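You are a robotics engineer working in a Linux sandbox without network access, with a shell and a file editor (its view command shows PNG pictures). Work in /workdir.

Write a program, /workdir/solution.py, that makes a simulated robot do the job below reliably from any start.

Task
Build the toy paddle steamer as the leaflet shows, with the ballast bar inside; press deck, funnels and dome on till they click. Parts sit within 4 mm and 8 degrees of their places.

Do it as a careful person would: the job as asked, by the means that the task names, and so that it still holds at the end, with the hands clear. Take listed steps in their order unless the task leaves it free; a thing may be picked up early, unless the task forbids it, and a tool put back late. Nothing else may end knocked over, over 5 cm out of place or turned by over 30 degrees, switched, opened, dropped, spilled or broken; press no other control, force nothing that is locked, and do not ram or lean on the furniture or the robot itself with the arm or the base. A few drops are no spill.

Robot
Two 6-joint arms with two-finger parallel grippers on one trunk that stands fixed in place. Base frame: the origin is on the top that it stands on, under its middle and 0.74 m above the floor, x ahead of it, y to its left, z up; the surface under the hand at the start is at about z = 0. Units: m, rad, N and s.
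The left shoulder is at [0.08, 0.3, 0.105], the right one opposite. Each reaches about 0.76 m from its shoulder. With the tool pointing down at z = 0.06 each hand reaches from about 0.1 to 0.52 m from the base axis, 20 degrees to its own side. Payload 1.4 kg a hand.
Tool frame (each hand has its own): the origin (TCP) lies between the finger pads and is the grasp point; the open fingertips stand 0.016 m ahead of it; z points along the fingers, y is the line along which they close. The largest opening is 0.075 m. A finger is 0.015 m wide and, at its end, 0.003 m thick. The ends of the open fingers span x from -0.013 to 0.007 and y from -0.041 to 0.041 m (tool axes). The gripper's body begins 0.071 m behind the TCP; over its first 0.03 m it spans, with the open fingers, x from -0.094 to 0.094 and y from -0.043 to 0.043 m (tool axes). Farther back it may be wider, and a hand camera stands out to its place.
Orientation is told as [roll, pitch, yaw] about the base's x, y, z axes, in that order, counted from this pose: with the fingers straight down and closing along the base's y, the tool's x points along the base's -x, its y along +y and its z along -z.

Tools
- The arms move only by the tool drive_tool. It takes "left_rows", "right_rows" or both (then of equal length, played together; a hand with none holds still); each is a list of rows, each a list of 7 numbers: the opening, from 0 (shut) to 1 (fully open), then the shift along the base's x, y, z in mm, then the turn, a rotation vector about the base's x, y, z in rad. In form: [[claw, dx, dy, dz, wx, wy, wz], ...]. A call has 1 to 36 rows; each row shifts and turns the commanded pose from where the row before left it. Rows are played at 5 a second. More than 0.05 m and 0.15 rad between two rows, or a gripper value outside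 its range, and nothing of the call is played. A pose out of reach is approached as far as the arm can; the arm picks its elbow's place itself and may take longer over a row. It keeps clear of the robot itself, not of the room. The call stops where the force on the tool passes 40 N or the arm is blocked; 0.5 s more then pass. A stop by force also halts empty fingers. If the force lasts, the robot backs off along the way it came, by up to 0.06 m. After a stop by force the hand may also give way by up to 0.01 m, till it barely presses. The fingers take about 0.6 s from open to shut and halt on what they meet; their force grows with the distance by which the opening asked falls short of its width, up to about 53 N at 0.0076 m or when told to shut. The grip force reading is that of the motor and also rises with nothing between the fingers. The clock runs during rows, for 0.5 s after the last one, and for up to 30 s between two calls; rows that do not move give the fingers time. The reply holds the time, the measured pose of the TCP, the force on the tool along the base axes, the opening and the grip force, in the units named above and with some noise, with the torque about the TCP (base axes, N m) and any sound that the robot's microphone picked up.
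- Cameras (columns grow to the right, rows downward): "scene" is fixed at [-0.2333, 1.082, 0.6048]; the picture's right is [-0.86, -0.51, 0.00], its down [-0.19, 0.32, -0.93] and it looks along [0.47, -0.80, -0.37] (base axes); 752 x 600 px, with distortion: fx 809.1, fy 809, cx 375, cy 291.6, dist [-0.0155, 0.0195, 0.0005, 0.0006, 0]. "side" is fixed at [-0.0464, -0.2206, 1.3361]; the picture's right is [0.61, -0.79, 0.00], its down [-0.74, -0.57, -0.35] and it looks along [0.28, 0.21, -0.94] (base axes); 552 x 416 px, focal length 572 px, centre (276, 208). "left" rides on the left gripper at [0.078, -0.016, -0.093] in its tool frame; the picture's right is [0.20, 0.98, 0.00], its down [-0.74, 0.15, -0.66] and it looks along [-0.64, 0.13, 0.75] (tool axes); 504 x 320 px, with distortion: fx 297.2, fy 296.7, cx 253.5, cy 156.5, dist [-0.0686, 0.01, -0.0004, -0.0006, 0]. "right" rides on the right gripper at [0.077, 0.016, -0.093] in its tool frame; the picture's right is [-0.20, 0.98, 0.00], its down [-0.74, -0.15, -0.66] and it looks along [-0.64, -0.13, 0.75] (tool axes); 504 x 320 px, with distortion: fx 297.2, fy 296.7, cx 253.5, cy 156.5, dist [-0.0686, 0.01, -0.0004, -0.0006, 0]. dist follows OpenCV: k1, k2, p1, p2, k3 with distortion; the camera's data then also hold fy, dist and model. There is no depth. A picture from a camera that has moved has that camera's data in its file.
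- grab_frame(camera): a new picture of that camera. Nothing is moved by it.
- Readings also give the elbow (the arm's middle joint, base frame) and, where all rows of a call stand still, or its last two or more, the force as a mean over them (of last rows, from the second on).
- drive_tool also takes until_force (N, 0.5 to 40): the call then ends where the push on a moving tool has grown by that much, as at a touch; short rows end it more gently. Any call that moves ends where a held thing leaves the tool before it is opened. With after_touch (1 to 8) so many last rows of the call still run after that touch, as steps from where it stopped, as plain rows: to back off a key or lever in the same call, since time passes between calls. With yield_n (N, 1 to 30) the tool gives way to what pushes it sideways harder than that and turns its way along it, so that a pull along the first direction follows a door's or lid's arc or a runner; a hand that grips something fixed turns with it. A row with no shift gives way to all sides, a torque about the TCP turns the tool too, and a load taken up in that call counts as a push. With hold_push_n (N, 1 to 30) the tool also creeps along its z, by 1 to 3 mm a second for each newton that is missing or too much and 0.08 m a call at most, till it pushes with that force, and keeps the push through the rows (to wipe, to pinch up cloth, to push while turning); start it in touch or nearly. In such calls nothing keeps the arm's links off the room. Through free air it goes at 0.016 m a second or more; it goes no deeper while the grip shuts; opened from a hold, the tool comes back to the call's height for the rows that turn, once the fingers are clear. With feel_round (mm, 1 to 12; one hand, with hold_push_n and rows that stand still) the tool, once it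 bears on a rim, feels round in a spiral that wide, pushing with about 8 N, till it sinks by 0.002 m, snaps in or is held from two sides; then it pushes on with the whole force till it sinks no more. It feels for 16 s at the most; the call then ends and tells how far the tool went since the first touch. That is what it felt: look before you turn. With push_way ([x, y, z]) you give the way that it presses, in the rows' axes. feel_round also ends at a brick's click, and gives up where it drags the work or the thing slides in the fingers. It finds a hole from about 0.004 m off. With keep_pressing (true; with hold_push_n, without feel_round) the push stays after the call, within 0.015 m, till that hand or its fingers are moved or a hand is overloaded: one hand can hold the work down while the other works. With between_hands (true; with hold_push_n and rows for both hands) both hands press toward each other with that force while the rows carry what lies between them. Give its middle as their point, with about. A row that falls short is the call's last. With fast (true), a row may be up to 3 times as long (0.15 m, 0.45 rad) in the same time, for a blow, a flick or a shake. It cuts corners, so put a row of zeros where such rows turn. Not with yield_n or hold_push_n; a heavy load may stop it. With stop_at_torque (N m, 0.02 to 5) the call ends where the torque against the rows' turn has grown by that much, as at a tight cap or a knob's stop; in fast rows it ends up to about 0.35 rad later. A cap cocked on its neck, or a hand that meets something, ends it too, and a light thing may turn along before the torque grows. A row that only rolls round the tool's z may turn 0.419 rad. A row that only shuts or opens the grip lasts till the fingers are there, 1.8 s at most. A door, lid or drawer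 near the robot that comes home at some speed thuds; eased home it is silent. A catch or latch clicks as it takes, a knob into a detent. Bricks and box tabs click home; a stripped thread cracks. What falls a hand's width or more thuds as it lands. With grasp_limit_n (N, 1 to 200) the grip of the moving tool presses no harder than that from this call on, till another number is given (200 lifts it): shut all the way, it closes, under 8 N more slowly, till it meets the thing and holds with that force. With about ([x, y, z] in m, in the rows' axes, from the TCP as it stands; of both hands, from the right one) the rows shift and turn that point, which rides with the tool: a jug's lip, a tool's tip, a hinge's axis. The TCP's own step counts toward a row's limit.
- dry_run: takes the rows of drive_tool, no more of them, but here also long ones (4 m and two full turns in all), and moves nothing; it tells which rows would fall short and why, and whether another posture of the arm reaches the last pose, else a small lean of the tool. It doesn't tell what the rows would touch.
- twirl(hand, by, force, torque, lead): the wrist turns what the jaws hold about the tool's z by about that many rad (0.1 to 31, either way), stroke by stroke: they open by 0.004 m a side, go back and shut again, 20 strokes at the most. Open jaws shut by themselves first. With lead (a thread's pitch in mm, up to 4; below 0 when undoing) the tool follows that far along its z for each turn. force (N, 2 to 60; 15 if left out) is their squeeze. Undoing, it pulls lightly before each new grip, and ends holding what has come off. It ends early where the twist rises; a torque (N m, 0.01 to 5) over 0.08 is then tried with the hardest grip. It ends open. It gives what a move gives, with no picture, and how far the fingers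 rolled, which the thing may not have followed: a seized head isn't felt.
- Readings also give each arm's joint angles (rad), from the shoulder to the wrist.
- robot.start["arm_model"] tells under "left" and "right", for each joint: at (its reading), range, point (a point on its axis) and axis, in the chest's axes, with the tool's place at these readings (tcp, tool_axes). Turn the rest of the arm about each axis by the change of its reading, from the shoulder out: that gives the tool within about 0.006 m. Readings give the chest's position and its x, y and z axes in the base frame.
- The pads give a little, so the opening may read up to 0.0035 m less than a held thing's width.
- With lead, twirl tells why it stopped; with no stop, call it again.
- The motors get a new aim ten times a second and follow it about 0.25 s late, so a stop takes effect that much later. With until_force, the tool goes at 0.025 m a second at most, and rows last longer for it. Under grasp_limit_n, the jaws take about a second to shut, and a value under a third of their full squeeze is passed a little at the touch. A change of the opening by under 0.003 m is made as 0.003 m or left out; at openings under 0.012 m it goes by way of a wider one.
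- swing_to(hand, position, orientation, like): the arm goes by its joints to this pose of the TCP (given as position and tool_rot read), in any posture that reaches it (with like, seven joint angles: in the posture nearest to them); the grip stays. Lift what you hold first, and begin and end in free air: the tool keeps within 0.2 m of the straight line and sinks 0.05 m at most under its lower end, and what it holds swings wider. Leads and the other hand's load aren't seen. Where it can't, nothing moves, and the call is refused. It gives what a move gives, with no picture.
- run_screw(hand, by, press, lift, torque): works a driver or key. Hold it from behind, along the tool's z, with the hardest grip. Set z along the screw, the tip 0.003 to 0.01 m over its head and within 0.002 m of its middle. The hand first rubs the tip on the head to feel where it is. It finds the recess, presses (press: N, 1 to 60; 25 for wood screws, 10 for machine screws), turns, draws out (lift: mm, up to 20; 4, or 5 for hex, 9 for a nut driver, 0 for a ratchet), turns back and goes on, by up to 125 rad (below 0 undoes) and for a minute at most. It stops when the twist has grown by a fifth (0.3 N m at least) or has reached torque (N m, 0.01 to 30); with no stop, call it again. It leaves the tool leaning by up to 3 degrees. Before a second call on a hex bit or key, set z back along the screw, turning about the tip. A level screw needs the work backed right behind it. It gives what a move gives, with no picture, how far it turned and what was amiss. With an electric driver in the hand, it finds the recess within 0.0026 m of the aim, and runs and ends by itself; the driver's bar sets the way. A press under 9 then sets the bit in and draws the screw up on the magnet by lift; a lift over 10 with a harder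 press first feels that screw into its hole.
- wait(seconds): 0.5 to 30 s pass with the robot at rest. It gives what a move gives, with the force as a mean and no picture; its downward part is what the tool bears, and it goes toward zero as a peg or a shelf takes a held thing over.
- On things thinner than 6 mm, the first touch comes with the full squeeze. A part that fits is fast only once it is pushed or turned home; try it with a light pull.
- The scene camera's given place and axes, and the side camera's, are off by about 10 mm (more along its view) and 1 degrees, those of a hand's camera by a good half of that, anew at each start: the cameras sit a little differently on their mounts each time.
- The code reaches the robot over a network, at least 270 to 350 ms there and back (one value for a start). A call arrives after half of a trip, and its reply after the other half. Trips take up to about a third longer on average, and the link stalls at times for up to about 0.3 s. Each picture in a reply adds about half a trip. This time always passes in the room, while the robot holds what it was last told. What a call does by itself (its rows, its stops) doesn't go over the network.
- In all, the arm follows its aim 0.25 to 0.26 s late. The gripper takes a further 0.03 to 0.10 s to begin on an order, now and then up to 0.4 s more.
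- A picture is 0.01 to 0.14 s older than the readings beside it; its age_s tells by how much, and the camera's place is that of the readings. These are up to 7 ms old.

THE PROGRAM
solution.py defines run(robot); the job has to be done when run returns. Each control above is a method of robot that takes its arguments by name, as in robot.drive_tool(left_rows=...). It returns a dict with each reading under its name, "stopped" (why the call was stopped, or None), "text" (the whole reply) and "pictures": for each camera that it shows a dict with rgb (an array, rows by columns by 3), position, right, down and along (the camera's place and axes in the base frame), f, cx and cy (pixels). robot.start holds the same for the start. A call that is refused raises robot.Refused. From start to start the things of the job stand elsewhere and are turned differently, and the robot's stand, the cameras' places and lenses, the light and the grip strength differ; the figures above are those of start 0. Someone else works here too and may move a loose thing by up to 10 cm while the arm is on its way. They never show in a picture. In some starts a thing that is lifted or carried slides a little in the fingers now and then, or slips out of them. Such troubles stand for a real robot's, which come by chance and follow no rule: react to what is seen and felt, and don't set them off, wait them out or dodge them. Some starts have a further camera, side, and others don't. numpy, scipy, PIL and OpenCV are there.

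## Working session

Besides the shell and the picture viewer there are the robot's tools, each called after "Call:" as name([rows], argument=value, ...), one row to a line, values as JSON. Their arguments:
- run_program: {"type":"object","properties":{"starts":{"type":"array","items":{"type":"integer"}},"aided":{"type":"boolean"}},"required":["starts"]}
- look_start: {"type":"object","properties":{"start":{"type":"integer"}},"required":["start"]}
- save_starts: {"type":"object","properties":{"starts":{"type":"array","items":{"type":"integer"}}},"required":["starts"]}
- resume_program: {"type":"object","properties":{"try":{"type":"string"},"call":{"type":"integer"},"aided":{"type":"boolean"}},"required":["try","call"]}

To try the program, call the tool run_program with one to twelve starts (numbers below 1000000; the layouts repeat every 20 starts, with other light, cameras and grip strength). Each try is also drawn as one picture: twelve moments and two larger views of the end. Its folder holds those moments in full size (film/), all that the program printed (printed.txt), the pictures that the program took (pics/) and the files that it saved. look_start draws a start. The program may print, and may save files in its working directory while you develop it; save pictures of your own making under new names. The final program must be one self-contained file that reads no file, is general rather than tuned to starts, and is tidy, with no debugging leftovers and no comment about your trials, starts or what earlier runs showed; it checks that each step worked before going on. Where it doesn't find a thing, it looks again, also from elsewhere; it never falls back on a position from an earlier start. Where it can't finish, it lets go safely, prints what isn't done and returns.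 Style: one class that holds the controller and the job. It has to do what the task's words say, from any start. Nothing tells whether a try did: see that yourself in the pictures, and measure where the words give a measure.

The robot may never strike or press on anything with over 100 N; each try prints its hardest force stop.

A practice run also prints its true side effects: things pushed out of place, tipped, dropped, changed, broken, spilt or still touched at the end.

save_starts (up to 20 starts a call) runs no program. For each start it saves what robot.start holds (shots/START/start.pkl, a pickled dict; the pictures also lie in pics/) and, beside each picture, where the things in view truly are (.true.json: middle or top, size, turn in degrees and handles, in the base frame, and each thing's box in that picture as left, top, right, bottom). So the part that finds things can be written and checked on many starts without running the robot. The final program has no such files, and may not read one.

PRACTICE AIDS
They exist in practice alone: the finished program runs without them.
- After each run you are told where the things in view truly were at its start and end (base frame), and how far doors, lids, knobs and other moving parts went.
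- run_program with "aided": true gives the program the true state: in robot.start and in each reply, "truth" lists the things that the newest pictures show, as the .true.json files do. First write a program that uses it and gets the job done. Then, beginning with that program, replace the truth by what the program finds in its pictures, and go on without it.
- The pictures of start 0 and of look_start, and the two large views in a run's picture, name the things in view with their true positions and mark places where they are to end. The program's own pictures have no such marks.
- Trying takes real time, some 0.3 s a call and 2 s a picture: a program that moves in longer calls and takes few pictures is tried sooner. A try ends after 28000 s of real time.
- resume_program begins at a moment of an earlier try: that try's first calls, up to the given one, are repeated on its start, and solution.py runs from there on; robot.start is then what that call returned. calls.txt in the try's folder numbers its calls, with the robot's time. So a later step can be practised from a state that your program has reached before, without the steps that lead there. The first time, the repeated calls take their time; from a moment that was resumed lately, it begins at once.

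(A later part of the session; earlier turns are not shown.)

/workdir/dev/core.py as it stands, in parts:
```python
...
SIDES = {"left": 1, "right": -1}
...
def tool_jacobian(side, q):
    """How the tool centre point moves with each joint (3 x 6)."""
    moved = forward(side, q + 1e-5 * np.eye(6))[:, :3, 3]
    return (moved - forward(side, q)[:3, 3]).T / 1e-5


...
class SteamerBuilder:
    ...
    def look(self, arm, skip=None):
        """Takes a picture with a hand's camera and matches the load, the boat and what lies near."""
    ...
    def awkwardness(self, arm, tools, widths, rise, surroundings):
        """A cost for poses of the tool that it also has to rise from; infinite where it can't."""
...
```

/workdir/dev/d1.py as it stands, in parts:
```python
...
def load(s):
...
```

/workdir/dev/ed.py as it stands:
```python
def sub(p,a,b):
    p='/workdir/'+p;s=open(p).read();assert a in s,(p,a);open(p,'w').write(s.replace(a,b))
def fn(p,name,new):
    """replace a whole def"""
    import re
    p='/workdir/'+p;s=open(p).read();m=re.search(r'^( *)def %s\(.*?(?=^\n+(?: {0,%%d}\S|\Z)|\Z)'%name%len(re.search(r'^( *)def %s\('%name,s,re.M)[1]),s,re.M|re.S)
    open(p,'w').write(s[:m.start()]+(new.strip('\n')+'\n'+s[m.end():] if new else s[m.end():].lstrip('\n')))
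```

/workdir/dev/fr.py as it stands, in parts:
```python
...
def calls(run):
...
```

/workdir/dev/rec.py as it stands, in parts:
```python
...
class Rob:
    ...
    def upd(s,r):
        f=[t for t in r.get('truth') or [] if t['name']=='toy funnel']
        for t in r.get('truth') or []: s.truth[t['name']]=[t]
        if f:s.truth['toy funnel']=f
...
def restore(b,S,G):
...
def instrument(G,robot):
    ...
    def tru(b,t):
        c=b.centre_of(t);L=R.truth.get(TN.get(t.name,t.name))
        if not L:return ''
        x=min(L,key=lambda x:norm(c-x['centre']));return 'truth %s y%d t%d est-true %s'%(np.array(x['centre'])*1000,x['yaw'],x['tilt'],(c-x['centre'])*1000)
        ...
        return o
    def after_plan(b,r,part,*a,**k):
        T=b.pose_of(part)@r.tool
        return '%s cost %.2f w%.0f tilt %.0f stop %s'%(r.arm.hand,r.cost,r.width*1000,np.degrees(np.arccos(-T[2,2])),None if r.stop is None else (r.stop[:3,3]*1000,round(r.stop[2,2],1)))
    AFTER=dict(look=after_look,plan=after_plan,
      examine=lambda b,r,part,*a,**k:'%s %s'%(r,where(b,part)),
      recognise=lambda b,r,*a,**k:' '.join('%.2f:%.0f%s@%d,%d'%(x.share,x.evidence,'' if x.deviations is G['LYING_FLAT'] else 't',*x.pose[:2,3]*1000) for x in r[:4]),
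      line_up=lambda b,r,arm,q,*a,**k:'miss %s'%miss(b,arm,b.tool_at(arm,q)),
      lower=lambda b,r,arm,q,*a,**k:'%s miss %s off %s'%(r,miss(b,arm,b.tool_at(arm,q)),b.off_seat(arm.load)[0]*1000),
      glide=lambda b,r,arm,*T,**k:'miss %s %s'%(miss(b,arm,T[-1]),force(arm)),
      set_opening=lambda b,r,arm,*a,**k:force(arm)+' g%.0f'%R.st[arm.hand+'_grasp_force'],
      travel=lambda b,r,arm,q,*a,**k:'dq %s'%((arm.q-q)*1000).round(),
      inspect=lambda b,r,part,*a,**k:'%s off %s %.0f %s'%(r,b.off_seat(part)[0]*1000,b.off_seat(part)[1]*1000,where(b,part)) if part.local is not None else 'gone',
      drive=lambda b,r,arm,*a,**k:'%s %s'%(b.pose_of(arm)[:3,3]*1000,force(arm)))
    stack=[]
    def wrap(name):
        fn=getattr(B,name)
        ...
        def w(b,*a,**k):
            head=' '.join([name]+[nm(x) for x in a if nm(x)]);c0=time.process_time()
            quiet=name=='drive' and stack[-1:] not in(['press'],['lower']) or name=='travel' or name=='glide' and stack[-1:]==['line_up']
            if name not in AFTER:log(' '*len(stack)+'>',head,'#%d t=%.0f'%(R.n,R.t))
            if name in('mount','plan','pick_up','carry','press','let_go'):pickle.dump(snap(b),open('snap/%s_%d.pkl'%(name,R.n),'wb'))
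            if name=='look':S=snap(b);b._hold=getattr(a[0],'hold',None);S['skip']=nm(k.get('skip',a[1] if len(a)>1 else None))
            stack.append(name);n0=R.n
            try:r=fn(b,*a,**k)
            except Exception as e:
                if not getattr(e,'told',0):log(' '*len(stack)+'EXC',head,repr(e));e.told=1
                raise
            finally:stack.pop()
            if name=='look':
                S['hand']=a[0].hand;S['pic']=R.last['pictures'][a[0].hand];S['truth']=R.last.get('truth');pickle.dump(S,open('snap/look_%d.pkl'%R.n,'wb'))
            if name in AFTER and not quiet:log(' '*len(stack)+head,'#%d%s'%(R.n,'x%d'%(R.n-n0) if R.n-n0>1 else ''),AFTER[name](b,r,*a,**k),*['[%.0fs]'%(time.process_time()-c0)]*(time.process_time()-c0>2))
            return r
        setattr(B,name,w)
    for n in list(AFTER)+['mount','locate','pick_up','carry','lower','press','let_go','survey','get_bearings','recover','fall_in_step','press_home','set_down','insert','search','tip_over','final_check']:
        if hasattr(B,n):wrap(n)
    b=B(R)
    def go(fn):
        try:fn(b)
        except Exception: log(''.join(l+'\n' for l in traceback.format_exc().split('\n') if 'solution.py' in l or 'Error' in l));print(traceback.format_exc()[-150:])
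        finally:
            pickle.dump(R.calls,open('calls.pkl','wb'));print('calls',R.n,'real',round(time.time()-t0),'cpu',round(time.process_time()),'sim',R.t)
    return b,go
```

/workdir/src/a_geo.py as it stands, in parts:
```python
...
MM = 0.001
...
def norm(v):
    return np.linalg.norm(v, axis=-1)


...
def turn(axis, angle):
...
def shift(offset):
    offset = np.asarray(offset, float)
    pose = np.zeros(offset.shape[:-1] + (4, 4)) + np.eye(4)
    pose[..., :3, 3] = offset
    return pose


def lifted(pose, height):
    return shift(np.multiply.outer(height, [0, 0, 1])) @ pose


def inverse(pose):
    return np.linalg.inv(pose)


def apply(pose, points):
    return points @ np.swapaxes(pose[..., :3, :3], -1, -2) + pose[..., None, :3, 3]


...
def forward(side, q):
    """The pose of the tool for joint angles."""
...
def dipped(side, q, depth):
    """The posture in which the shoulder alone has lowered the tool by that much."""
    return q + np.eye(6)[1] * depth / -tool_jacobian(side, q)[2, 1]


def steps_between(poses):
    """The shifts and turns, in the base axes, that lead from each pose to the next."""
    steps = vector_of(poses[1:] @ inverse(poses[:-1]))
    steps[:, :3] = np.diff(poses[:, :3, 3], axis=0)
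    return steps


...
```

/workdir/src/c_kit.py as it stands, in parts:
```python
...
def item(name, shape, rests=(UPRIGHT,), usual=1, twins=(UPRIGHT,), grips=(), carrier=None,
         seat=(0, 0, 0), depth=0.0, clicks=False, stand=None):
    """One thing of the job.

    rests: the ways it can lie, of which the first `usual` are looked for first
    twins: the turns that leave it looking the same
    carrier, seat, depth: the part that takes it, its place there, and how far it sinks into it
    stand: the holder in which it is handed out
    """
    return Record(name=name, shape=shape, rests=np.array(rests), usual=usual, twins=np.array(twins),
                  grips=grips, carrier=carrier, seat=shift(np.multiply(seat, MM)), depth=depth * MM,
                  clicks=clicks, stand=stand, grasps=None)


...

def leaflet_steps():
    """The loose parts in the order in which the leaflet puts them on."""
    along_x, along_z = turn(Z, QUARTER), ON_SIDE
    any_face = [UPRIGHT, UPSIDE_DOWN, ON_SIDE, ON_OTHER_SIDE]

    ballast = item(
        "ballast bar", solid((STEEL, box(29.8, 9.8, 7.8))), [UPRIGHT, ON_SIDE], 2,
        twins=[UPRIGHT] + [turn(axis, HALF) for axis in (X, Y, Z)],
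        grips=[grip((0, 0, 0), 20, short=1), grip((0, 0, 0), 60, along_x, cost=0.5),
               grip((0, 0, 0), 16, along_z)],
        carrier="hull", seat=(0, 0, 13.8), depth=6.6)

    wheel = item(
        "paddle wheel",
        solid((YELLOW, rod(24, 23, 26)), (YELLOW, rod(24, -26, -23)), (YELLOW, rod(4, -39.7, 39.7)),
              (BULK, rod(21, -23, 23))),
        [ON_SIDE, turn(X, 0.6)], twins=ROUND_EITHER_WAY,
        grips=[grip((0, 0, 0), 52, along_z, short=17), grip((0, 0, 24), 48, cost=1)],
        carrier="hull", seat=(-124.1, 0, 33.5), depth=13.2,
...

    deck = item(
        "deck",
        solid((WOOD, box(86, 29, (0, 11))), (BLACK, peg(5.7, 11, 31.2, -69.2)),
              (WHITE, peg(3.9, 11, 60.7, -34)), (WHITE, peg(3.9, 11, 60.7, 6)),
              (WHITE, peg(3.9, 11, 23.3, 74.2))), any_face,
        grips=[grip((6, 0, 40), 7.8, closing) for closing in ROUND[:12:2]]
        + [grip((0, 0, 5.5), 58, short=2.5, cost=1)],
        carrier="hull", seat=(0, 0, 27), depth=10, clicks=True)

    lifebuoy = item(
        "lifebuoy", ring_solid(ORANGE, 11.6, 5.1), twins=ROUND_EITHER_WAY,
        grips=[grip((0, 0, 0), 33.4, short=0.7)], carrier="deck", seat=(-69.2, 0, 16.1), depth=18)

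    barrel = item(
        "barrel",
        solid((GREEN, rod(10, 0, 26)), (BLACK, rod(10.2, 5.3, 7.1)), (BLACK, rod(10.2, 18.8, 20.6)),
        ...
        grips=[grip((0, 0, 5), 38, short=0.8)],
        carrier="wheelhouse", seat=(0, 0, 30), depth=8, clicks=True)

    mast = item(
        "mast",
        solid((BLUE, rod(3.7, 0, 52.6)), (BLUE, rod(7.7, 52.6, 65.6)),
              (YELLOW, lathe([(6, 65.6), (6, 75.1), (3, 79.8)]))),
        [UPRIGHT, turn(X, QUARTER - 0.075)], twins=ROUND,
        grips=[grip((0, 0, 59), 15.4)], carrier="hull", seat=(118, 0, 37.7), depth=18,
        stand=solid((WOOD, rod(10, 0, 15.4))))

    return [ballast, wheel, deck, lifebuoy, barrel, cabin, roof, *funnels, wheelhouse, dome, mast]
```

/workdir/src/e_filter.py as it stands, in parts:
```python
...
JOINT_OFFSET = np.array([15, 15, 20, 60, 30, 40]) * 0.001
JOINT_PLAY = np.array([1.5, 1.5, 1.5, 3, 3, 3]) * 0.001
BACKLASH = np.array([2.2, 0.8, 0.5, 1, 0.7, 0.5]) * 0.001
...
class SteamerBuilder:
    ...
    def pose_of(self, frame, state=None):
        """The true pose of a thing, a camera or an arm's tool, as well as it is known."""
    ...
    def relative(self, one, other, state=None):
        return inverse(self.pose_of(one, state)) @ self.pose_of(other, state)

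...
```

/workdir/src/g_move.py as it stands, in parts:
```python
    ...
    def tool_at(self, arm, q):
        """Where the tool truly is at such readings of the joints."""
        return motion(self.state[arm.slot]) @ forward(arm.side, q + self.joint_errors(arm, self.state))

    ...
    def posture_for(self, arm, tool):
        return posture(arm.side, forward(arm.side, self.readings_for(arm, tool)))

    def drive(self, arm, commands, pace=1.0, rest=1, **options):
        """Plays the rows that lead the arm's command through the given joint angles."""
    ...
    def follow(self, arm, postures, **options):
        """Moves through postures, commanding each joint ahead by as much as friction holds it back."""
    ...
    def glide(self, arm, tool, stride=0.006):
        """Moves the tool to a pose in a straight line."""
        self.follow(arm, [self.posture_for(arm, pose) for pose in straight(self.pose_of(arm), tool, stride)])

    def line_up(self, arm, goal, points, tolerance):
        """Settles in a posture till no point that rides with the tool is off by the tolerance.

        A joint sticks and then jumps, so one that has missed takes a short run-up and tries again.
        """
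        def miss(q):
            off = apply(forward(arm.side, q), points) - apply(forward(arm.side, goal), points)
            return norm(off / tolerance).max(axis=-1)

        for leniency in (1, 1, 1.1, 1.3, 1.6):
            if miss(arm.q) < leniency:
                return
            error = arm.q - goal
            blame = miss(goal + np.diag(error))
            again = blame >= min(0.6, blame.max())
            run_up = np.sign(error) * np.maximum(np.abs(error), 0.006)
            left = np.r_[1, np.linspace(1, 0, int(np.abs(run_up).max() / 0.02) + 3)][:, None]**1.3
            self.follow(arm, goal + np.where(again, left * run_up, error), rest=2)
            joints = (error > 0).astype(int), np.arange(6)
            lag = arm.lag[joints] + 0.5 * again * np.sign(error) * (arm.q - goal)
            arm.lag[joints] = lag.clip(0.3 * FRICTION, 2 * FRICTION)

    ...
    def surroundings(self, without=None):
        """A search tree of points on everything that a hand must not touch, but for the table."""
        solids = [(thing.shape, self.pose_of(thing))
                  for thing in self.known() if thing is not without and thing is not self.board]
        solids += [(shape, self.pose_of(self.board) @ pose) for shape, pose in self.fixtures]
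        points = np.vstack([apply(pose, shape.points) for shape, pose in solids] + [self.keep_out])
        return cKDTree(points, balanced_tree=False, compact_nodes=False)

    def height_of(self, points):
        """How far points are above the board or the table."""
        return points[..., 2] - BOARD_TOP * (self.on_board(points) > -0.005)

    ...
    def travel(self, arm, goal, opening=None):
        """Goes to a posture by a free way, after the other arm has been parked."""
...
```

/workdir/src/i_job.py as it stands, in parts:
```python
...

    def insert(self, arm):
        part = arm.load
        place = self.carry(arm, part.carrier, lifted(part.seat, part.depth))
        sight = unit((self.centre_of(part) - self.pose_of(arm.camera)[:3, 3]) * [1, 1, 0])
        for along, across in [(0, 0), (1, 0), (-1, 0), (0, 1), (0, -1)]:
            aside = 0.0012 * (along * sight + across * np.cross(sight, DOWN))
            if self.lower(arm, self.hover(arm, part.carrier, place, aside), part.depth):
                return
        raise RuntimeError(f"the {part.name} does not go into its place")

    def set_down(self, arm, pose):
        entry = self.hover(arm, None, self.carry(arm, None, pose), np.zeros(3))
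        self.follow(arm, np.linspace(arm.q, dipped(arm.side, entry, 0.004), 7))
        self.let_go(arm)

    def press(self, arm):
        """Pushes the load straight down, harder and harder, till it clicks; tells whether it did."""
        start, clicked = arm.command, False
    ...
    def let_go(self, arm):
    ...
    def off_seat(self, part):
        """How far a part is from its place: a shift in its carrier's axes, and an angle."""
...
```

```bash
cd /workdir/dev && export OMP_NUM_THREADS=1 && cat > fr7.py <<'E'
from fr import *
run,lo,hi=sys.argv[1],int(sys.argv[2]),int(sys.argv[3]);J0=None
for n,h,path,q0,q1,r in calls(run):
    J=np.delete(r[h+'_joint angles'],2)
    if lo<=n<=hi and J0 is not None:
        print(n,'moved',' '.join('%4.0f'%x for x in (J-J0)*1000),'| lead',' '.join('%6.1f'%x for x in (path[-1]-J)*1000),'| dcmd',' '.join('%6.1f'%x for x in (path[-1]-path[0])*1000),'| p',(r[h+'_position']-forward(SIDES[h],J)[:3,3])*1000)
    J0=J
E
python3 fr7.py 011_start26 66 135; cat ../runs/011_start26/pics/$(ls ../runs/011_start26/pics | grep 'left.json' | tail -1)
```

```text
66 moved   44   82   64  -89    3 -167 | lead    6.7  -13.4    4.9   -2.8   12.1   -6.3 | dcmd   43.6   56.4   87.5  -94.8    1.8 -147.1 | p [-0.3  0.7 -0.2]
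68 moved  -14   40  -22  -21    2   17 | lead   -6.3   15.6  -22.5   -3.9   10.1   10.6 | dcmd  -26.9   69.0  -49.5  -22.1    0.0   33.9 | p [0.  0.1 0.2]
69 moved    2    0   -9    5   -2   -2 | lead    7.9  -25.9  -16.0   14.6   12.1   12.7 | dcmd   16.2  -41.5   -2.5   23.5   -0.0    0.2 | p [-0.  -0.1 -0.1]
70 moved    0    0    0    0    2    2 | lead    7.8  -28.6  -16.1   16.2   16.2   10.7 | dcmd   -0.1   -2.7   -0.0    1.6    6.1   -0.1 | p [-0.1 -0.2 -0.2]
71 moved    1    0    9    0    0    0 | lead    6.8  -32.3    5.4   16.0   15.4   10.7 | dcmd    0.0   -3.6   30.5   -0.2   -0.8    0.0 | p [-0.  -0.2  0.1]
72 moved    0    0   -5    2    2    4 | lead   -8.4  -35.1  -20.2   15.0   13.4    6.6 | dcmd  -15.2   -2.8  -30.6    0.9    0.0   -0.1 | p [-0.4  0.3  0.1]
74 moved   -3   -5   10   -5    1   -2 | lead   -4.9  -42.7   11.3   -9.6   16.9    8.8 | dcmd    0.5  -12.7   41.5  -29.6    4.5    0.2 | p [ 0.1 -0.  -0. ]
75 moved    2   -9    3   -7    0   -2 | lead    8.7  -39.6   10.1   -2.5   18.2   10.8 | dcmd   15.5   -5.8    1.8    0.1    1.2   -0.0 | p [ 0.1  0.3 -0.6]
76 moved    1   -3    4    3    4    2 | lead    8.3  -34.9  -24.2   17.2   13.6    8.6 | dcmd    0.6    1.7  -30.4   22.7   -0.5   -0.1 | p [-0.1 -0.5  0.1]
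78 moved    0    0    0   -1  -11    0 | lead    8.3  -34.8  -24.7   17.4   -7.4    8.6 | dcmd    0.0    0.0   -0.5   -0.8  -32.1    0.0 | p [-0.4 -0.4 -0. ]
79 moved    2    0   -4    1    9    0 | lead    8.1  -35.0  -23.7   18.5   16.1    8.7 | dcmd    1.8   -0.1   -3.0    2.2   32.5    0.1 | p [-0.1  0.5 -0.2]
80 moved    0    0   -1    4   -3    0 | lead    7.7  -34.8  -22.7   14.4   -9.8    8.6 | dcmd   -0.4    0.2   -0.1   -0.1  -28.9   -0.1 | p [-0.  -0.1  0.1]
81 moved    0    2   -6    0    0    0 | lead    7.9  -36.6   16.2  -11.8   18.2    8.7 | dcmd    0.2    0.2   32.9  -26.2   28.0    0.2 | p [0.1 0.1 0.5]
82 moved    2    0    2    0    5    2 | lead    5.9  -36.6   16.3  -12.3   14.0    6.7 | dcmd   -0.0   -0.0    2.1   -0.5    0.8   -0.0 | p [-0.1  0.2  0.4]
83 moved    5   14   11   -7    5    3 | lead    0.8   38.8    4.0   -4.4    9.0    3.6 | dcmd   -0.1   89.4   -1.3    0.9    0.0   -0.1 | p [-0.2 -0.2  0. ]
84 moved    0    5   -7    7    2    0 | lead    0.8   50.3   11.0  -11.3    7.0    3.6 | dcmd   -0.0   16.5   -0.1    0.1    0.0   -0.0 | p [-0.4 -0.3  0.1]
85 moved  -10  -26    1   -5  -14   -7 | lead   -4.6  -41.6   12.9   -8.6   -6.9  -15.3 | dcmd  -15.4 -117.9    2.9   -2.3  -27.9  -26.0 | p [-0.1  0.1 -0.3]
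87 moved    1   15  -10    5    5   -2 | lead   -5.5   15.5  -23.3   14.7   13.9  -12.5 | dcmd    0.1   72.1  -46.2   28.3   25.8    0.8 | p [-0.3 -0.1  0. ]
88 moved    2    0    0  -11   -5   -1 | lead  -10.5   15.2  -22.4   -2.2   -7.5  -11.6 | dcmd   -3.0   -0.3    0.9  -27.8  -26.5   -0.1 | p [0.2 0.3 0.1]
89 moved   -3    0    0    2    3    0 | lead   -8.3   15.1  -21.6   21.9   15.1  -11.5 | dcmd   -0.8   -0.1    0.8   26.1   25.7    0.1 | p [-0.1  0.1  0.1]
90 moved   -2    2    2   12    2   -4 | lead   -6.2   13.5   11.7   13.1   13.1   -7.5 | dcmd    0.1    0.4   35.3    3.2   -0.0    0.0 | p [-0.1 -0.1  0.3]
91 moved    3    2    0   -5   -5    9 | lead    7.4  -45.5   11.2   -6.1   -6.1    9.1 | dcmd   16.6  -57.0   -0.5  -24.2  -24.2   25.6 | p [-0.2 -0.2  0.4]
93 moved    2   -9    5   -2    2    0 | lead    9.2  -42.0   14.3   -8.2   16.6    9.1 | dcmd    3.7   -5.6    8.2   -4.1   24.7   -0.1 | p [ 0.2  0.2 -0.4]
94 moved    0   -3   14   -7   -2    0 | lead   10.8  -37.4    0.8   -1.0   20.1    9.2 | dcmd    1.6    1.6    0.4    0.2    1.5    0.1 | p [ 0. -0. -0.]
95 moved    4    0  -18    6    2    2 | lead    7.6  -37.3  -18.8   12.9   19.8    7.0 | dcmd    0.8    0.1  -37.5   19.9    1.7   -0.2 | p [0.4 0.3 0.7]
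96 moved   -2    0    9   -2    5    0 | lead   -8.8  -37.4    9.4   -5.9   15.6    6.8 | dcmd  -18.5   -0.1   37.1  -20.9    0.9   -0.2 | p [0.3 0.1 0.4]
97 moved    0   -2    2   -4   -5    1 | lead   -8.8  -35.3  -27.3   -1.8   -6.1    5.9 | dcmd    0.1    0.1  -34.7    0.1  -26.8    0.0 | p [ 0.2  0.3 -0.1]
99 moved   -4    3   -9    7    0    4 | lead   -8.9   19.8  -28.7   15.6   -6.2    2.0 | dcmd   -4.1   58.1  -10.4   24.4   -0.0    0.1 | p [-0.   0.1 -0.2]
100 moved   -1    2   -5    0   -2   -5 | lead   -7.7   16.8  -25.8   16.3   -4.2  -16.2 | dcmd    0.2   -0.9   -2.1    0.7   -0.0  -23.2 | p [-0.   0.1  0.2]
101 moved    1    0    7    0    3   -7 | lead    8.6   16.7    5.2   17.1   14.9   -8.5 | dcmd   17.4   -0.1   38.0    0.7   22.1    0.7 | p [-0.4 -0.  -0.3]
102 moved   -1    0  -10    4   -1    5 | lead   -8.1   17.2  -22.8   14.4   15.9   10.7 | dcmd  -17.7    0.5  -38.0    1.3   -0.0   24.2 | p [0.4 0.  0.2]
103 moved    3    4    1   -2    3    0 | lead    6.1   12.9   10.4   -5.8   12.9   10.6 | dcmd   17.2   -0.3   34.2  -22.2   -0.0   -0.1 | p [0.2 0.2 0.4]
105 moved    2   -7   11   -5   -5    0 | lead    8.4  -39.9    6.0   -0.7   -3.1   10.5 | dcmd    4.3  -59.8    6.7    0.1  -21.0   -0.2 | p [0.3 0.2 0.6]
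106 moved    7   12    5    2    3    7 | lead    0.4   41.8    1.5   -3.0   -6.1    3.6 | dcmd   -1.0   93.7    0.5   -0.3   -0.0    0.1 | p [0.1 0.2 0.3]
107 moved   -2    2   -2    1    0    0 | lead    2.3   56.2    3.4   -3.9   -4.1    3.5 | dcmd   -0.1   16.4   -0.1    0.2    2.0   -0.1 | p [-0.   0.2  0.5]
108 moved   -9  -25   -9   -7   -5   -5 | lead   -2.8  -35.9  -19.3    3.2    1.0  -17.6 | dcmd  -14.1 -117.2  -31.7    0.0    0.1  -26.1 | p [-0.4 -0.1  0. ]
110 moved    0    9   13    7    7  -11 | lead   -9.9   18.5    1.2   16.7   15.3  -10.5 | dcmd   -7.0   63.4   33.5   20.5   21.3   -3.9 | p [ 0.1  0.2 -0.2]
111 moved   -1    0    0    0    0    4 | lead   -9.6   18.8  -29.2   17.1   15.3   11.5 | dcmd   -0.7    0.3  -30.4    0.5   -0.0   26.0 | p [0.4 0.1 0. ]
112 moved   -2    2   -2   -1    0    0 | lead   -7.4   15.9  -28.5   17.3   15.3   11.3 | dcmd    0.1   -0.8   -1.4   -0.9   -0.0   -0.1 | p [-0.3 -0.1  0.6]
114 moved    5  -11    9   -6    2    5 | lead    7.0  -36.2    3.3   21.7   13.3    6.1 | dcmd   19.4  -63.1   40.8   -1.6    0.0   -0.2 | p [-0.5  0.2 -0.2]
115 moved    0    0  -13   13    0    3 | lead  -10.1  -36.5  -16.3   11.7   13.3    3.1 | dcmd  -17.1   -0.3  -32.6    3.0   -0.0   -0.0 | p [-0.   0.2  0.1]
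116 moved   -2    0    2   -4    0   -1 | lead   -8.6  -36.5   13.4   -8.7   13.3  -15.4 | dcmd   -0.6   -0.0   31.7  -24.5   -0.0  -19.6 | p [ 0.1 -0.  -0.3]
117 moved   -1    0    5    0    0   -2 | lead   -7.8  -36.3   11.9   -9.4   13.3  -12.5 | dcmd   -0.2    0.2    3.5   -0.7    0.0    0.9 | p [ 0.3  0.7 -0.1]
118 moved    3   -5   14  -10    0   -4 | lead    6.2  -31.5   -0.2   -1.5   13.3   -8.4 | dcmd   17.0   -0.2    1.9   -2.0   -0.0    0.1 | p [-0.3  0.3 -0.3]
120 moved   -5   14  -19   10    3    4 | lead   -6.1   17.5  -23.9   14.1   10.3  -12.5 | dcmd  -17.3   63.0  -42.7   25.6    0.0   -0.1 | p [-0.1 -0.2 -0.2]
121 moved    3    3   -3   -2   -3   -5 | lead    6.8   14.5  -20.9   -5.1   -4.5  -14.8 | dcmd   15.9    0.0   -0.0  -21.2  -17.8   -7.3 | p [0.2 0.1 0.1]
123 moved    6  -12   14   -7   -2   -7 | lead    7.6  -38.5    9.3   -6.1   -1.9   -7.8 | dcmd    6.8  -65.0   44.2   -8.0    0.6   -0.0 | p [ 0.1  0.5 -0.1]
124 moved    0   -5    7   -5    0    5 | lead    8.6  -32.6    3.5   -1.6   17.6   15.4 | dcmd    1.0    0.9    1.2   -0.5   19.5   28.2 | p [0.2 0.3 0.1]
125 moved    7    7   -7    7    4    7 | lead    2.0   13.7  -19.4   12.5   13.3   10.5 | dcmd    0.4   53.3  -29.9   21.1   -0.3    2.0 | p [0.1 0.3 0.2]
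126 moved   -6    0    7   -7    0    3 | lead   -8.1   13.4    1.6    0.4   -6.9    7.4 | dcmd  -16.1   -0.3   28.0  -19.1  -20.2   -0.1 | p [-0.1  0.3  0.2]
127 moved   -1   12    0    2   -2    2 | lead   -7.0   36.0    1.2   -1.3   -3.8    5.4 | dcmd    0.0   34.6   -0.4    0.2    1.1    0.0 | p [-0.4 -0.2  0.2]
128 moved    1    2   -2    3    0    2 | lead   -8.1   50.6    3.7   -4.7   -3.8    3.4 | dcmd   -0.0   16.5    0.5   -0.3    0.0   -0.0 | p [-0.2 -0.2  0.3]
129 moved   -7  -19    0   -5   -5  -12 | lead   -0.6  -44.3    3.4    0.9    1.1  -12.0 | dcmd    0.4 -113.9   -0.2    0.6   -0.0  -27.4 | p [-0.  -0.4  0.2]
131 moved   -1   26  -38   25   10    3 | lead   -9.3   14.0  -20.6   13.3   14.0  -14.9 | dcmd   -9.7   84.3  -62.0   37.4   22.8    0.0 | p [ 0.2 -0.   0.2]
133 moved    3   -5    8   -7    0   -7 | lead    6.0  -44.3   12.3   -1.5   14.0   -6.8 | dcmd   18.4  -63.4   40.9  -21.8   -0.0    1.1 | p [ 0.2 -0.2  0.3]
134 moved    0  -13   18    0    2    7 | lead    5.8  -33.4   -1.3   15.1   -8.9   11.8 | dcmd   -0.2   -2.0    4.4   16.6  -20.9   25.6 | p [ 0.1 -0.2 -0. ]
135 moved    5    2   -2    3   -4    5 | lead    1.1   19.2  -28.2   12.0   -5.8    6.8 | dcmd    0.3   54.5  -28.9   -0.2   -0.9    0.1 | p [0.2 0.  0.1]
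{"position": [0.3011, 0.0739, 0.1585], "right": [0.9891, 0.1449, -0.0257], "down": [0.1347, -0.8213, 0.5543], "along": [0.0592, -0.5518, -0.8319], "f": 297.2, "cx": 253.5, "cy": 156.5, "fy": 296.7, "dist": [-0.0686, 0.01, -0.0004, -0.0006, 0], "model": "radial", "age_s": 0.032}
```

```bash
cd /workdir/dev && export OMP_NUM_THREADS=1 && cat tail_fr.py fr3.py; ls ../runs/010_start0 ../runs/007_start0 ../runs/006_start0; python3 fr3.py 2>&1 | cut -c1-250 | head -40
```

```text
def run(robot):
    import pickle
    b = SteamerBuilder(robot)
    L = []
    q0 = backward(1, shift([0.36, 0.25, 0.115]) @ turn(Y, -0.15) @ turn(Z, 0.5) @ FINGERS_DOWN)
    def go(tag, offs, rest=1):
        rows = {}
        for a in b.arms:
            path = [a.command] + [q0 + np.array(o) * .001 * np.array([1, 1, 1, -1, 1, 1]) for o in offs]
            path += path[-1:] * rest
            rows[a.hand + '_rows'] = [[1.0, *(s[:3] * 1000).tolist(), *s[3:].tolist()] for s in steps_between(forward(a.side, np.array(path)))]
            a.command = path[-1]
        b.read(robot.drive_tool(**rows))
        L.append((tag, b.arms[0].command - q0, [a.q - q0 for a in b.arms]))
    q0 = np.array([0.1, 0.15, 1.45, 1.3, 1.57, 0.3])
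    for a in b.arms:
        b.drive(a, [q0])
    o = -40; go('s', [-20, o])
    for step, n, rows in ((1.5, 30, 1), (3, 20, 1), (8, 12, 2), (20, 7, 4)):
        for d in (1, -1):
            for i in range(n):
                go(step, [o + d * step * (k + 1) / rows for k in range(rows)]); o += d * step
    for o in (0, 5, 2, 10, -6, -4, 20, 21):
        go('d', [o + FRICTION * 1000 * a * (-1) ** k for k, a in enumerate(np.linspace(2.0, 0.8, 12))] + [o])
    pickle.dump(L, open('fr.pkl', 'wb'))
import pickle,sys
from core import *
np.set_printoptions(precision=1,suppress=True,linewidth=200)
for run,st in(('009_start0',0),('009_start21',1),('010_start0',0)):
  C=pickle.load(open(f'/workdir/runs/{run}/calls.pkl','rb'))
  S=pickle.load(open(f'/workdir/shots/{st}/start.pkl','rb'))
  for dm,dr in((9,9),(0,9),(1,9),(9,3),(0,3),(1,3),(1,4)):
    cmd={h:read_tool(S,h) for h in SIDES};L=[]
    for n,name,kw,r in C[:153]:
        h,s='left',1
        if h+'_rows' in kw:
            for row in kw[h+'_rows']:
                p=cmd[h][:3,3]+np.round(row[1:4],dm)/1000;cmd[h]=motion([0,0,0,*np.round(row[4:],dr)])@cmd[h];cmd[h][:3,3]=p
            q=backward(s,read_tool(r,h));L.append(backward(s,cmd[h])-q)
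    L=np.array(L)[30:]*1000
    print(run,dm,dr,'mid',np.percentile(L,[15,85],axis=0).mean(0),'sd',np.abs(L).std(0))
../runs/006_start0:
calls.txt
film
film.png
log.pkl
pics
printed.txt
shots.pkl
solution.py

../runs/007_start0:
calls.txt
film
film.png
log.pkl
pics
printed.txt
shots.pkl
solution.py

../runs/010_start0:
calls.txt
film
film.png
fr.pkl
pics
printed.txt
solution.py
009_start0 9 9 mid [-7.  -0.9 -2.  -2.3 -0.3 -6.4] sd [5.6 9.2 6.5 5.2 5.  8.6]
009_start0 0 9 mid [-17.3  -0.1   9.8  -9.2  -0.9 -21.2] sd [10.1 11.8 13.  11.4  5.1 15.4]
009_start0 1 9 mid [-2.5 -0.8 -2.9 -2.2 -0.1 -1.3] sd [2.8 8.4 7.  5.2 5.  5.5]
009_start0 9 3 mid [-8.   9.5 -5.7  2.3 -4.1 -5.2] sd [ 6.7 11.1 11.   8.9  7.6  7.5]
009_start0 0 3 mid [-16.4   8.1   0.8   1.7  -4.7 -19.4] sd [11.3 12.2 16.1 13.7  7.9 16. ]
009_start0 1 3 mid [-4.  10.3 -6.5  3.7 -3.6  0.8] sd [ 4.  11.4 11.4  9.2  7.5  5.3]
009_start0 1 4 mid [-2.4 -0.6 -3.2 -2.2 -0.1 -0.9] sd [2.8 8.4 7.2 5.4 5.  5.3]
009_start21 9 9 mid [-2.5  4.   0.8 -0.2  0.8 -4.6] sd [4.4 9.8 7.5 5.9 5.2 6.3]
009_start21 0 9 mid [-13.4  26.8 -21.4  -3.1   1.2 -17.4] sd [11.4 19.6 26.1 13.9  5.4 13.3]
009_start21 1 9 mid [ 1.3  4.7  1.7 -3.5  0.8 -0.5] sd [3.6 9.2 6.1 5.6 5.2 4.5]
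009_start21 9 3 mid [-8.3  3.2  2.4 -5.3 -7.9  4.4] sd [6.7 7.2 6.2 6.3 7.4 8.3]
009_start21 0 3 mid [-17.4  24.3 -15.5  -5.7  -7.7  -4. ] sd [11.6 18.3 21.2 12.9  7.2 12.6]
009_start21 1 3 mid [-5.   4.8  5.9 -7.2 -7.8  8. ] sd [ 5.6  7.5  7.2  6.9  7.4 10.5]
009_start21 1 4 mid [ 1.4  5.3  1.4 -4.   1.  -0.2] sd [3.7 8.7 6.  5.7 5.3 4.5]
Traceback (most recent call last):
  File "/workdir/dev/fr3.py", line 5, in <module>
    C=pickle.load(open(f'/workdir/runs/{run}/calls.pkl','rb'))
                  ~~~~^^^^^^^^^^^^^^^^^^^^^^^^^^^^^^^^^^^^^^^
FileNotFoundError: [Errno 2] No such file or directory: '/workdir/runs/010_start0/calls.pkl'
```

```bash
cd /workdir/dev && export OMP_NUM_THREADS=1 && python3 - <<'E'
import pickle,numpy as np
from core import *
np.set_printoptions(precision=1,suppress=True,linewidth=220)
L=pickle.load(open('../runs/010_start0/fr.pkl','rb'))
q0 = np.array([0.1, 0.15, 1.45, 1.3, 1.57, 0.3]);J=tool_jacobian(1,q0)
for j in range(6):print(j,' '.join('%.0f'%(q[0][j]*1000) for t,c,q in L if t in (3,)))
for t,c,q in L:
    if t=='d':print((c-q[0])*1000,(c-q[1])*1000,J@(c-q[0])*1000,J@(c-q[1])*1000)
E
```

```text
0 -30 -30 -29 -29 -24 -24 -23 -23 -22 -15 -14 -14 -6 -7 -6 -1 -0 7 9 9 9 9 8 7 4 4 4 4 4 3 -4 -6 -10 -15 -15 -22 -22 -22 -29 -30
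1 -17 -17 -15 -15 -17 -17 -16 -16 -16 -17 -16 -17 -17 -17 -16 -9 -9 2 -1 -1 -1 -1 -0 0 0 -1 -1 -0 -0 -1 0 0 -0 -3 -2 -8 -11 -11 -18 -18
2 -22 -22 -22 -22 -20 -20 -21 -21 -20 -18 -18 -13 -10 -9 2 3 2 5 12 17 16 17 15 14 14 14 14 12 12 13 10 -1 -2 -8 -9 -11 -10 -15 -16 -18
3 25 25 27 27 25 25 26 26 25 23 23 15 12 10 3 2 2 -1 -7 -12 -12 -12 -11 -10 -10 -10 -10 -8 -8 -6 -2 4 8 11 12 13 13 21 21 23
4 -20 -20 -20 -20 -20 -20 -18 -18 -18 -18 -15 -17 -10 -12 -11 -5 -5 1 2 3 2 2 2 3 0 1 1 0 0 -1 -1 -1 -1 -4 -4 -13 -12 -13 -21 -23
5 -22 -23 -22 -22 -22 -22 -21 -21 -19 -19 -19 -20 -12 -13 -12 -8 -8 -2 0 1 1 1 0 1 -0 2 2 -0 -0 -1 -1 -3 -7 -10 -10 -15 -15 -16 -20 -22
[ 0.3  5.6  4.9 -7.7  5.   4.6] [-0.2  4.5 -1.5 -3.8  3.4  5.9] [ 1.4  0.4 -2.9] [ 1.6  0.2 -0.9]
[ 1.6  0.8 -2.5 -6.7  3.2  3.2] [ 1.3 -1.5 -2.  -3.   3.   5. ] [ 2.2 -0.3  0.5] [ 1.1 -0.2  1. ]
[-3.  -4.9 -4.2 -3.8 -2.2 -3.4] [-2.6 -5.1 -3.7 -1.3 -2.1  1. ] [1.4 0.6 2.7] [0.7 0.4 2.6]
[ 2.2  2.3 -5.9 -6.1  3.5  1.6] [ 1.6 -1.  -4.6 -1.2  2.9  3.2] [ 2.7 -0.5  0.9] [ 1.1 -0.3  1.5]
[ -2.9  -4.2 -19.1   7.4  -6.2  -5.2] [-2.6 -9.1 -4.7 -0.6 -5.6 -9.7] [ 1.5 -0.   6.3] [0.3 0.3 4. ]
[-1.4 -3.4  4.1  2.7 -2.6 -3.5] [-1.2 -7.2 -2.6 -2.6 -3.8 -8.3] [-1.7  0.4 -0.1] [0.5 0.  2.9]
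[-0.1  7.1 -6.2 -5.4  2.9 -0.6] [-0.   2.   3.2 -6.5  7.   3.5] [ 3.   0.2 -0.5] [ 1.3  0.9 -1.4]
[-0.3 -6.8 -0.4 -4.5  1.1 -1.3] [-0.3  0.3  1.3 -5.7  2.2  1.2] [0.7 0.3 2.2] [ 1.2  0.3 -0.4]
```

```bash
cd /workdir/dev && export OMP_NUM_THREADS=1 && python3 - <<'E'
from ed import *
sub('src/c_kit.py','''         seat=(0, 0, 0), depth=0.0, clicks=False, stand=None):''','''         seat=(0, 0, 0), depth=0.0, leans=(0, 0), clicks=False, stand=None):''')
sub('src/c_kit.py','''    stand: the holder''','''    leans: for a tight fit with no chamfer, how far it is tilted along and across the boat to enter
    stand: the holder''')
sub('src/c_kit.py','''                  clicks=clicks, stand=stand, grasps=None)''','''                  leans=np.array(leans), clicks=clicks, stand=stand, grasps=None)''')
sub('src/c_kit.py','seat=(0, 0, 13.8), depth=6.6)','seat=(0, 0, 13.8), depth=6.6, leans=(0.08, 0.17))')
sub('src/c_kit.py','seat=(0, 0, 27), depth=10, clicks=True)','seat=(0, 0, 27), depth=10, leans=(0.03, 0.07), clicks=True)')
sub('src/c_kit.py','seat=(118, 0, 37.7), depth=18,','seat=(118, 0, 37.7), depth=18, leans=(0.2, 0),')
sub('src/c_kit.py','''def leaflet_steps():''','''def way_in(part, signs):
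    """Poses in its carrier's frame that lead a part into the mouth of its place.

    A leaning part starts with its low corner well inside the mouth.  First along the boat and
    then across it, it slides till that corner meets the wall, and is set straight against it.
    """
    mouth = lifted(part.seat, part.depth)
    corners = apply(mouth, part.shape.corners)
    foot = corners[corners[:, 2] < corners[:, 2].min() + MM]
    toward = np.r_[signs * (part.leans > 0), 0]
    pivot = foot[np.argmax(foot @ toward)]

    def posed(slides, leaning):
        along, across = signs * part.leans * leaning
        return (shift(pivot + toward * [*slides, 0] * MM) @ turn(Y, along) @ turn(X, -across)
                @ shift(-pivot) @ mouth)

    return np.array([posed((-2.5, -2.5), (1, 1)), posed((4, -2.5), (1, 1)), posed((4, -2.5), (0, 1)),
                     posed((1, 4), (0, 1)), posed((0, 4), (0, 0)), mouth])


def leaflet_steps():''')
fn('src/i_job.py','hover','''
    def hover(self, arm, carrier, place):
        """Lines the load up by sight just above a place on a carrier.

        Only the shoulder is left to move for the last millimetres, which keeps the aim.
        """
        part, tolerance = arm.load, np.array([0.8, 0.8, 3]) * MM
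        for leniency in (0, 1.2, 1.4, 1.7, 2.2, np.inf):
            self.look(arm)
            if part.seen is False:
                raise RuntimeError(f"the {part.name} has shifted in the fingers")
            hold = self.relative(arm, part)
            tool = self.pose_of(carrier) @ place @ inverse(hold)
            above, corners = dipped(arm.side, self.posture_for(arm, tool), -0.006), apply(hold, part.shape.corners)
            if apart(arm.side, arm.q, above, corners, tolerance) < leniency:
                return
            self.line_up(arm, above, corners, tolerance)
''')
fn('src/i_job.py','lower','''
    def lower(self, arm, way):
        """Dips the load into its place, and all the way down if it goes in; tells whether it did."""
        part = arm.load
        tools = self.pose_of(part.carrier) @ way @ self.relative(part, arm)
        postures = [arm.q]
        for tool, depth in zip(tools, (0.003, 0.003, 0.004, 0.004, 0.008, 0.009)):
            goal = dipped(arm.side, self.posture_for(arm, tool), depth)
            if len(postures) == 1:
                stuck = (arm.q - goal) * [1, 0, 1, 1, 1, 1]
            count = np.abs(goal + stuck - postures[-1]).max() / 0.02
            postures += list(np.linspace(postures[-1], goal + stuck, int(count) + 4)[1:])
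        self.follow(arm, postures)
        for reach in (0.009, 0.014):
            sunk = tools[-1][2, 3] - self.pose_of(arm)[2, 3]
            if sunk > 0.0025 + 0.15 * reach:
                self.glide(arm, lifted(self.pose_of(arm), min(sunk - part.depth - 0.004, -0.001)), stride=0.0025)
                return True
            self.drive(arm, [dipped(arm.side, arm.command, 0.005)], pace=0.05)
        return False
''')
fn('src/i_job.py','carry','''
    def carry(self, arm, carrier, ways):
        """Takes the load to above the start of the way that suits the arm best, and gives that way."""
        part = arm.load
        ways = (ways[:, None] @ part.twins[:, None]).reshape(-1, *ways.shape[1:])
        tools = self.pose_of(carrier) @ ways[:, 0] @ inverse(arm.hold)
        widths = np.full(len(tools), round(arm.opening, 3))
        best = self.awkwardness(arm, tools, widths, 0.005, self.surroundings(part)).argmin()
        self.travel(arm, self.posture_for(arm, lifted(tools[best], 0.018)))
        return ways[best]
''')
fn('src/i_job.py','insert','''
    def insert(self, arm):
        part = arm.load
        ways = np.array([way_in(part, np.array(signs)) for signs in product((1, -1), repeat=2)])
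        way = self.carry(arm, part.carrier, ways)
        for _ in range(5):
            self.hover(arm, part.carrier, way[0])
            if self.lower(arm, way):
                return
            self.glide(arm, lifted(self.pose_of(arm), 0.012), stride=0.003)
        raise RuntimeError(f"the {part.name} does not go into its place")
''')
fn('src/i_job.py','set_down','''
    def set_down(self, arm, pose):
        self.hover(arm, None, self.carry(arm, None, pose[None, None])[0])
        drop = self.height_of(apply(self.pose_of(arm.load), arm.load.shape.corners)).min()
        self.follow(arm, np.linspace(arm.q, dipped(arm.side, arm.q, drop + 0.004), 7))
        self.let_go(arm)
''')
sub('src/a_geo.py','''def steps_between(poses):''','''def apart(side, one, other, points, scale):
    """How far, at most, points that ride with the tool are apart in two postures."""
    return norm((apply(forward(side, one), points) - apply(forward(side, other), points)) / scale).max(axis=-1)


def steps_between(poses):''')
sub('src/g_move.py','''        def miss(q):
            off = apply(forward(arm.side, q), points) - apply(forward(arm.side, goal), points)
            return norm(off / tolerance).max(axis=-1)

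''','')
sub('src/g_move.py','if miss(arm.q) < leniency','if apart(arm.side, arm.q, goal, points, tolerance) < leniency')
sub('src/g_move.py','blame = miss(goal + np.diag(error))','blame = apart(arm.side, goal + np.diag(error), goal, points, tolerance)')
sub('dev/rec.py','''lower=lambda b,r,arm,q,*a,**k:'%s miss %s off %s'%(r,miss(b,arm,b.tool_at(arm,q)),b.off_seat(arm.load)[0]*1000),''','''lower=lambda b,r,arm,q,*a,**k:'%s off %s %s hull %s'%(r,b.off_seat(arm.load)[0]*1000,tru(b,arm.load)[:-26],tru(b,b.hull)[6:-26]),''')
sub('dev/rec.py',"'carry','lower','press'","'carry','press'")
sub('src/e_filter.py','JOINT_PLAY = np.array([1.5,','JOINT_PLAY = np.array([3,')
E
cat > tail_ins.py <<'E'


def run(robot):
    import sys, pickle
    sys.path.insert(0, '/workdir/dev')
    import rec
    b, go = rec.resumed(globals(), robot, RUN, SNAP)
    def test(b):
        arm = [a for a in b.arms if a.load][0]; part = arm.load; rng = np.random.default_rng(1); res = []
        for k in range(8):
            ways = np.array([way_in(part, np.array(signs)) for signs in product((1, -1), repeat=2)])
            e = np.r_[rng.normal(size=2) * 0.0007 * (k > 1), 0]
            way = shift(e) @ b.carry(arm, part.carrier, ways)
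            b.hover(arm, part.carrier, way[0])
            res.append(b.lower(arm, way))
            b.glide(arm, lifted(b.pose_of(arm), 0.012 + part.depth), stride=0.003)
        print(res)
    go(test)
E
cat >> rec.py <<'E'
def resumed(G,robot,run,name):
    now=robot.start;D=f'/workdir/runs/{run}/snap/'
    class P:
        start=pickle.load(open(D+'start.pkl','rb'))
        def __getattr__(s,n):return getattr(robot,n)
    b,go=instrument(G,P());restore(b,pickle.load(open(D+name+'.pkl','rb')),G);b.robot.upd(now);b.robot.st=now if 'left_width' in now else P.start
    b.robot.n=int(name.split('_')[-1]);b.by={t.name.split()[0]:t for t in b.things}
    for p in b.parts:
        if any(a.load is p for a in b.arms):p.grasps=G['grasps_of'](p)
    return b,go
E
cat > mkr.sh <<'E'
#!/bin/sh
# mkr.sh tail run snap
cd /workdir; sh dev/mk.sh dev/$1; printf '\nRUN, SNAP = "%s", "%s"\n' $2 $3 >> solution.py
E
sh mkr.sh tail_ins.py 011_start26 carry_64
```

```text
(no output)
```

Call:
resume_program(try="011_start26", call=64, aided=true)

```text
start 26: the program ran to its end; ended at 401 s after 90 calls; force stops 0; side effects: steamer ballast is still touched; picture: runs/013_start26/film.png
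truly, at the start (base frame, m): ballast bar middle [0.423, 0.18, 0.017], turned 98.0 degrees; paddle wheel middle [0.22, 0.179, 0.036], turned -90.0 degrees; toy cabin middle [0.148, 0.295, 0.02], turned 99.0 degrees; cabin roof middle [0.415, -0.22, 0.03], turned -90.0 degrees; toy wheelhouse middle [0.434, -0.403, 0.023], turned -104.0 degrees; toy lifebuoy middle [0.179, -0.354, 0.014], turned -147.0 degrees; toy barrel middle [0.176, 0.066, 0.022], turned -75.0 degrees; toy mast middle [0.225, -0.21, 0.049], turned -90.0 degrees; toy deck middle [0.332, 0.279, 0.04], turned 112.0 degrees; toy funnel middle [0.369, 0.073, 0.02], turned 53.0 degrees; toy funnel middle [0.364, -0.104, 0.02], turned -97.0 degrees; wheelhouse dome middle [0.322, -0.376, 0.018], turned 167.0 degrees; yellow t-shirt middle [0.274, 0.514, 0.032], its own corners (two of the hem, then the upper outer ends) [[0.185, 0.506, 0.002], [0.259, 0.519, 0.001], [0.318, 0.416, 0.001], [0.215, 0.59, 0.001]], the middle of its top edge [0.361, 0.491, 0.002], 22% lying open; toy hull middle [0.295, -0.019, 0.037], turned -90.0 degrees; brown work board middle [0.502, -0.14, -0.087], turned -90.0 degrees; grey work board middle [0.315, -0.02, 0.02], turned -90.0 degrees
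truly, at the end (base frame, m): ballast bar middle [0.292, -0.015, 0.043], turned -88.0 degrees; paddle wheel middle [0.22, 0.179, 0.036], turned -90.0 degrees; toy cabin middle [0.148, 0.295, 0.02], turned 99.0 degrees; cabin roof middle [0.415, -0.22, 0.03], turned -90.0 degrees; toy wheelhouse middle [0.434, -0.403, 0.023], turned -104.0 degrees; toy lifebuoy middle [0.179, -0.354, 0.014], turned -147.0 degrees; toy barrel middle [0.176, 0.066, 0.022], turned -75.0 degrees; toy mast middle [0.225, -0.21, 0.049], turned -90.0 degrees; toy deck middle [0.332, 0.279, 0.04], turned 112.0 degrees; toy funnel middle [0.367, 0.075, 0.02], turned 127.0 degrees; toy funnel middle [0.362, -0.104, 0.02], turned -170.0 degrees; wheelhouse dome middle [0.322, -0.376, 0.018], turned 167.0 degrees; toy hull middle [0.291, -0.019, 0.037], turned -89.0 degrees; grey work board middle [0.315, -0.02, 0.02], turned -90.0 degrees; paddle steamer leaflet middle [0.565, -0.02, 0.133], turned -90.0 degrees; brown work board middle [0.502, -0.14, -0.087], turned -90.0 degrees
[True, True, False, False, True, True, True, True]
calls 154 real 450 cpu 7 sim 400.5
```

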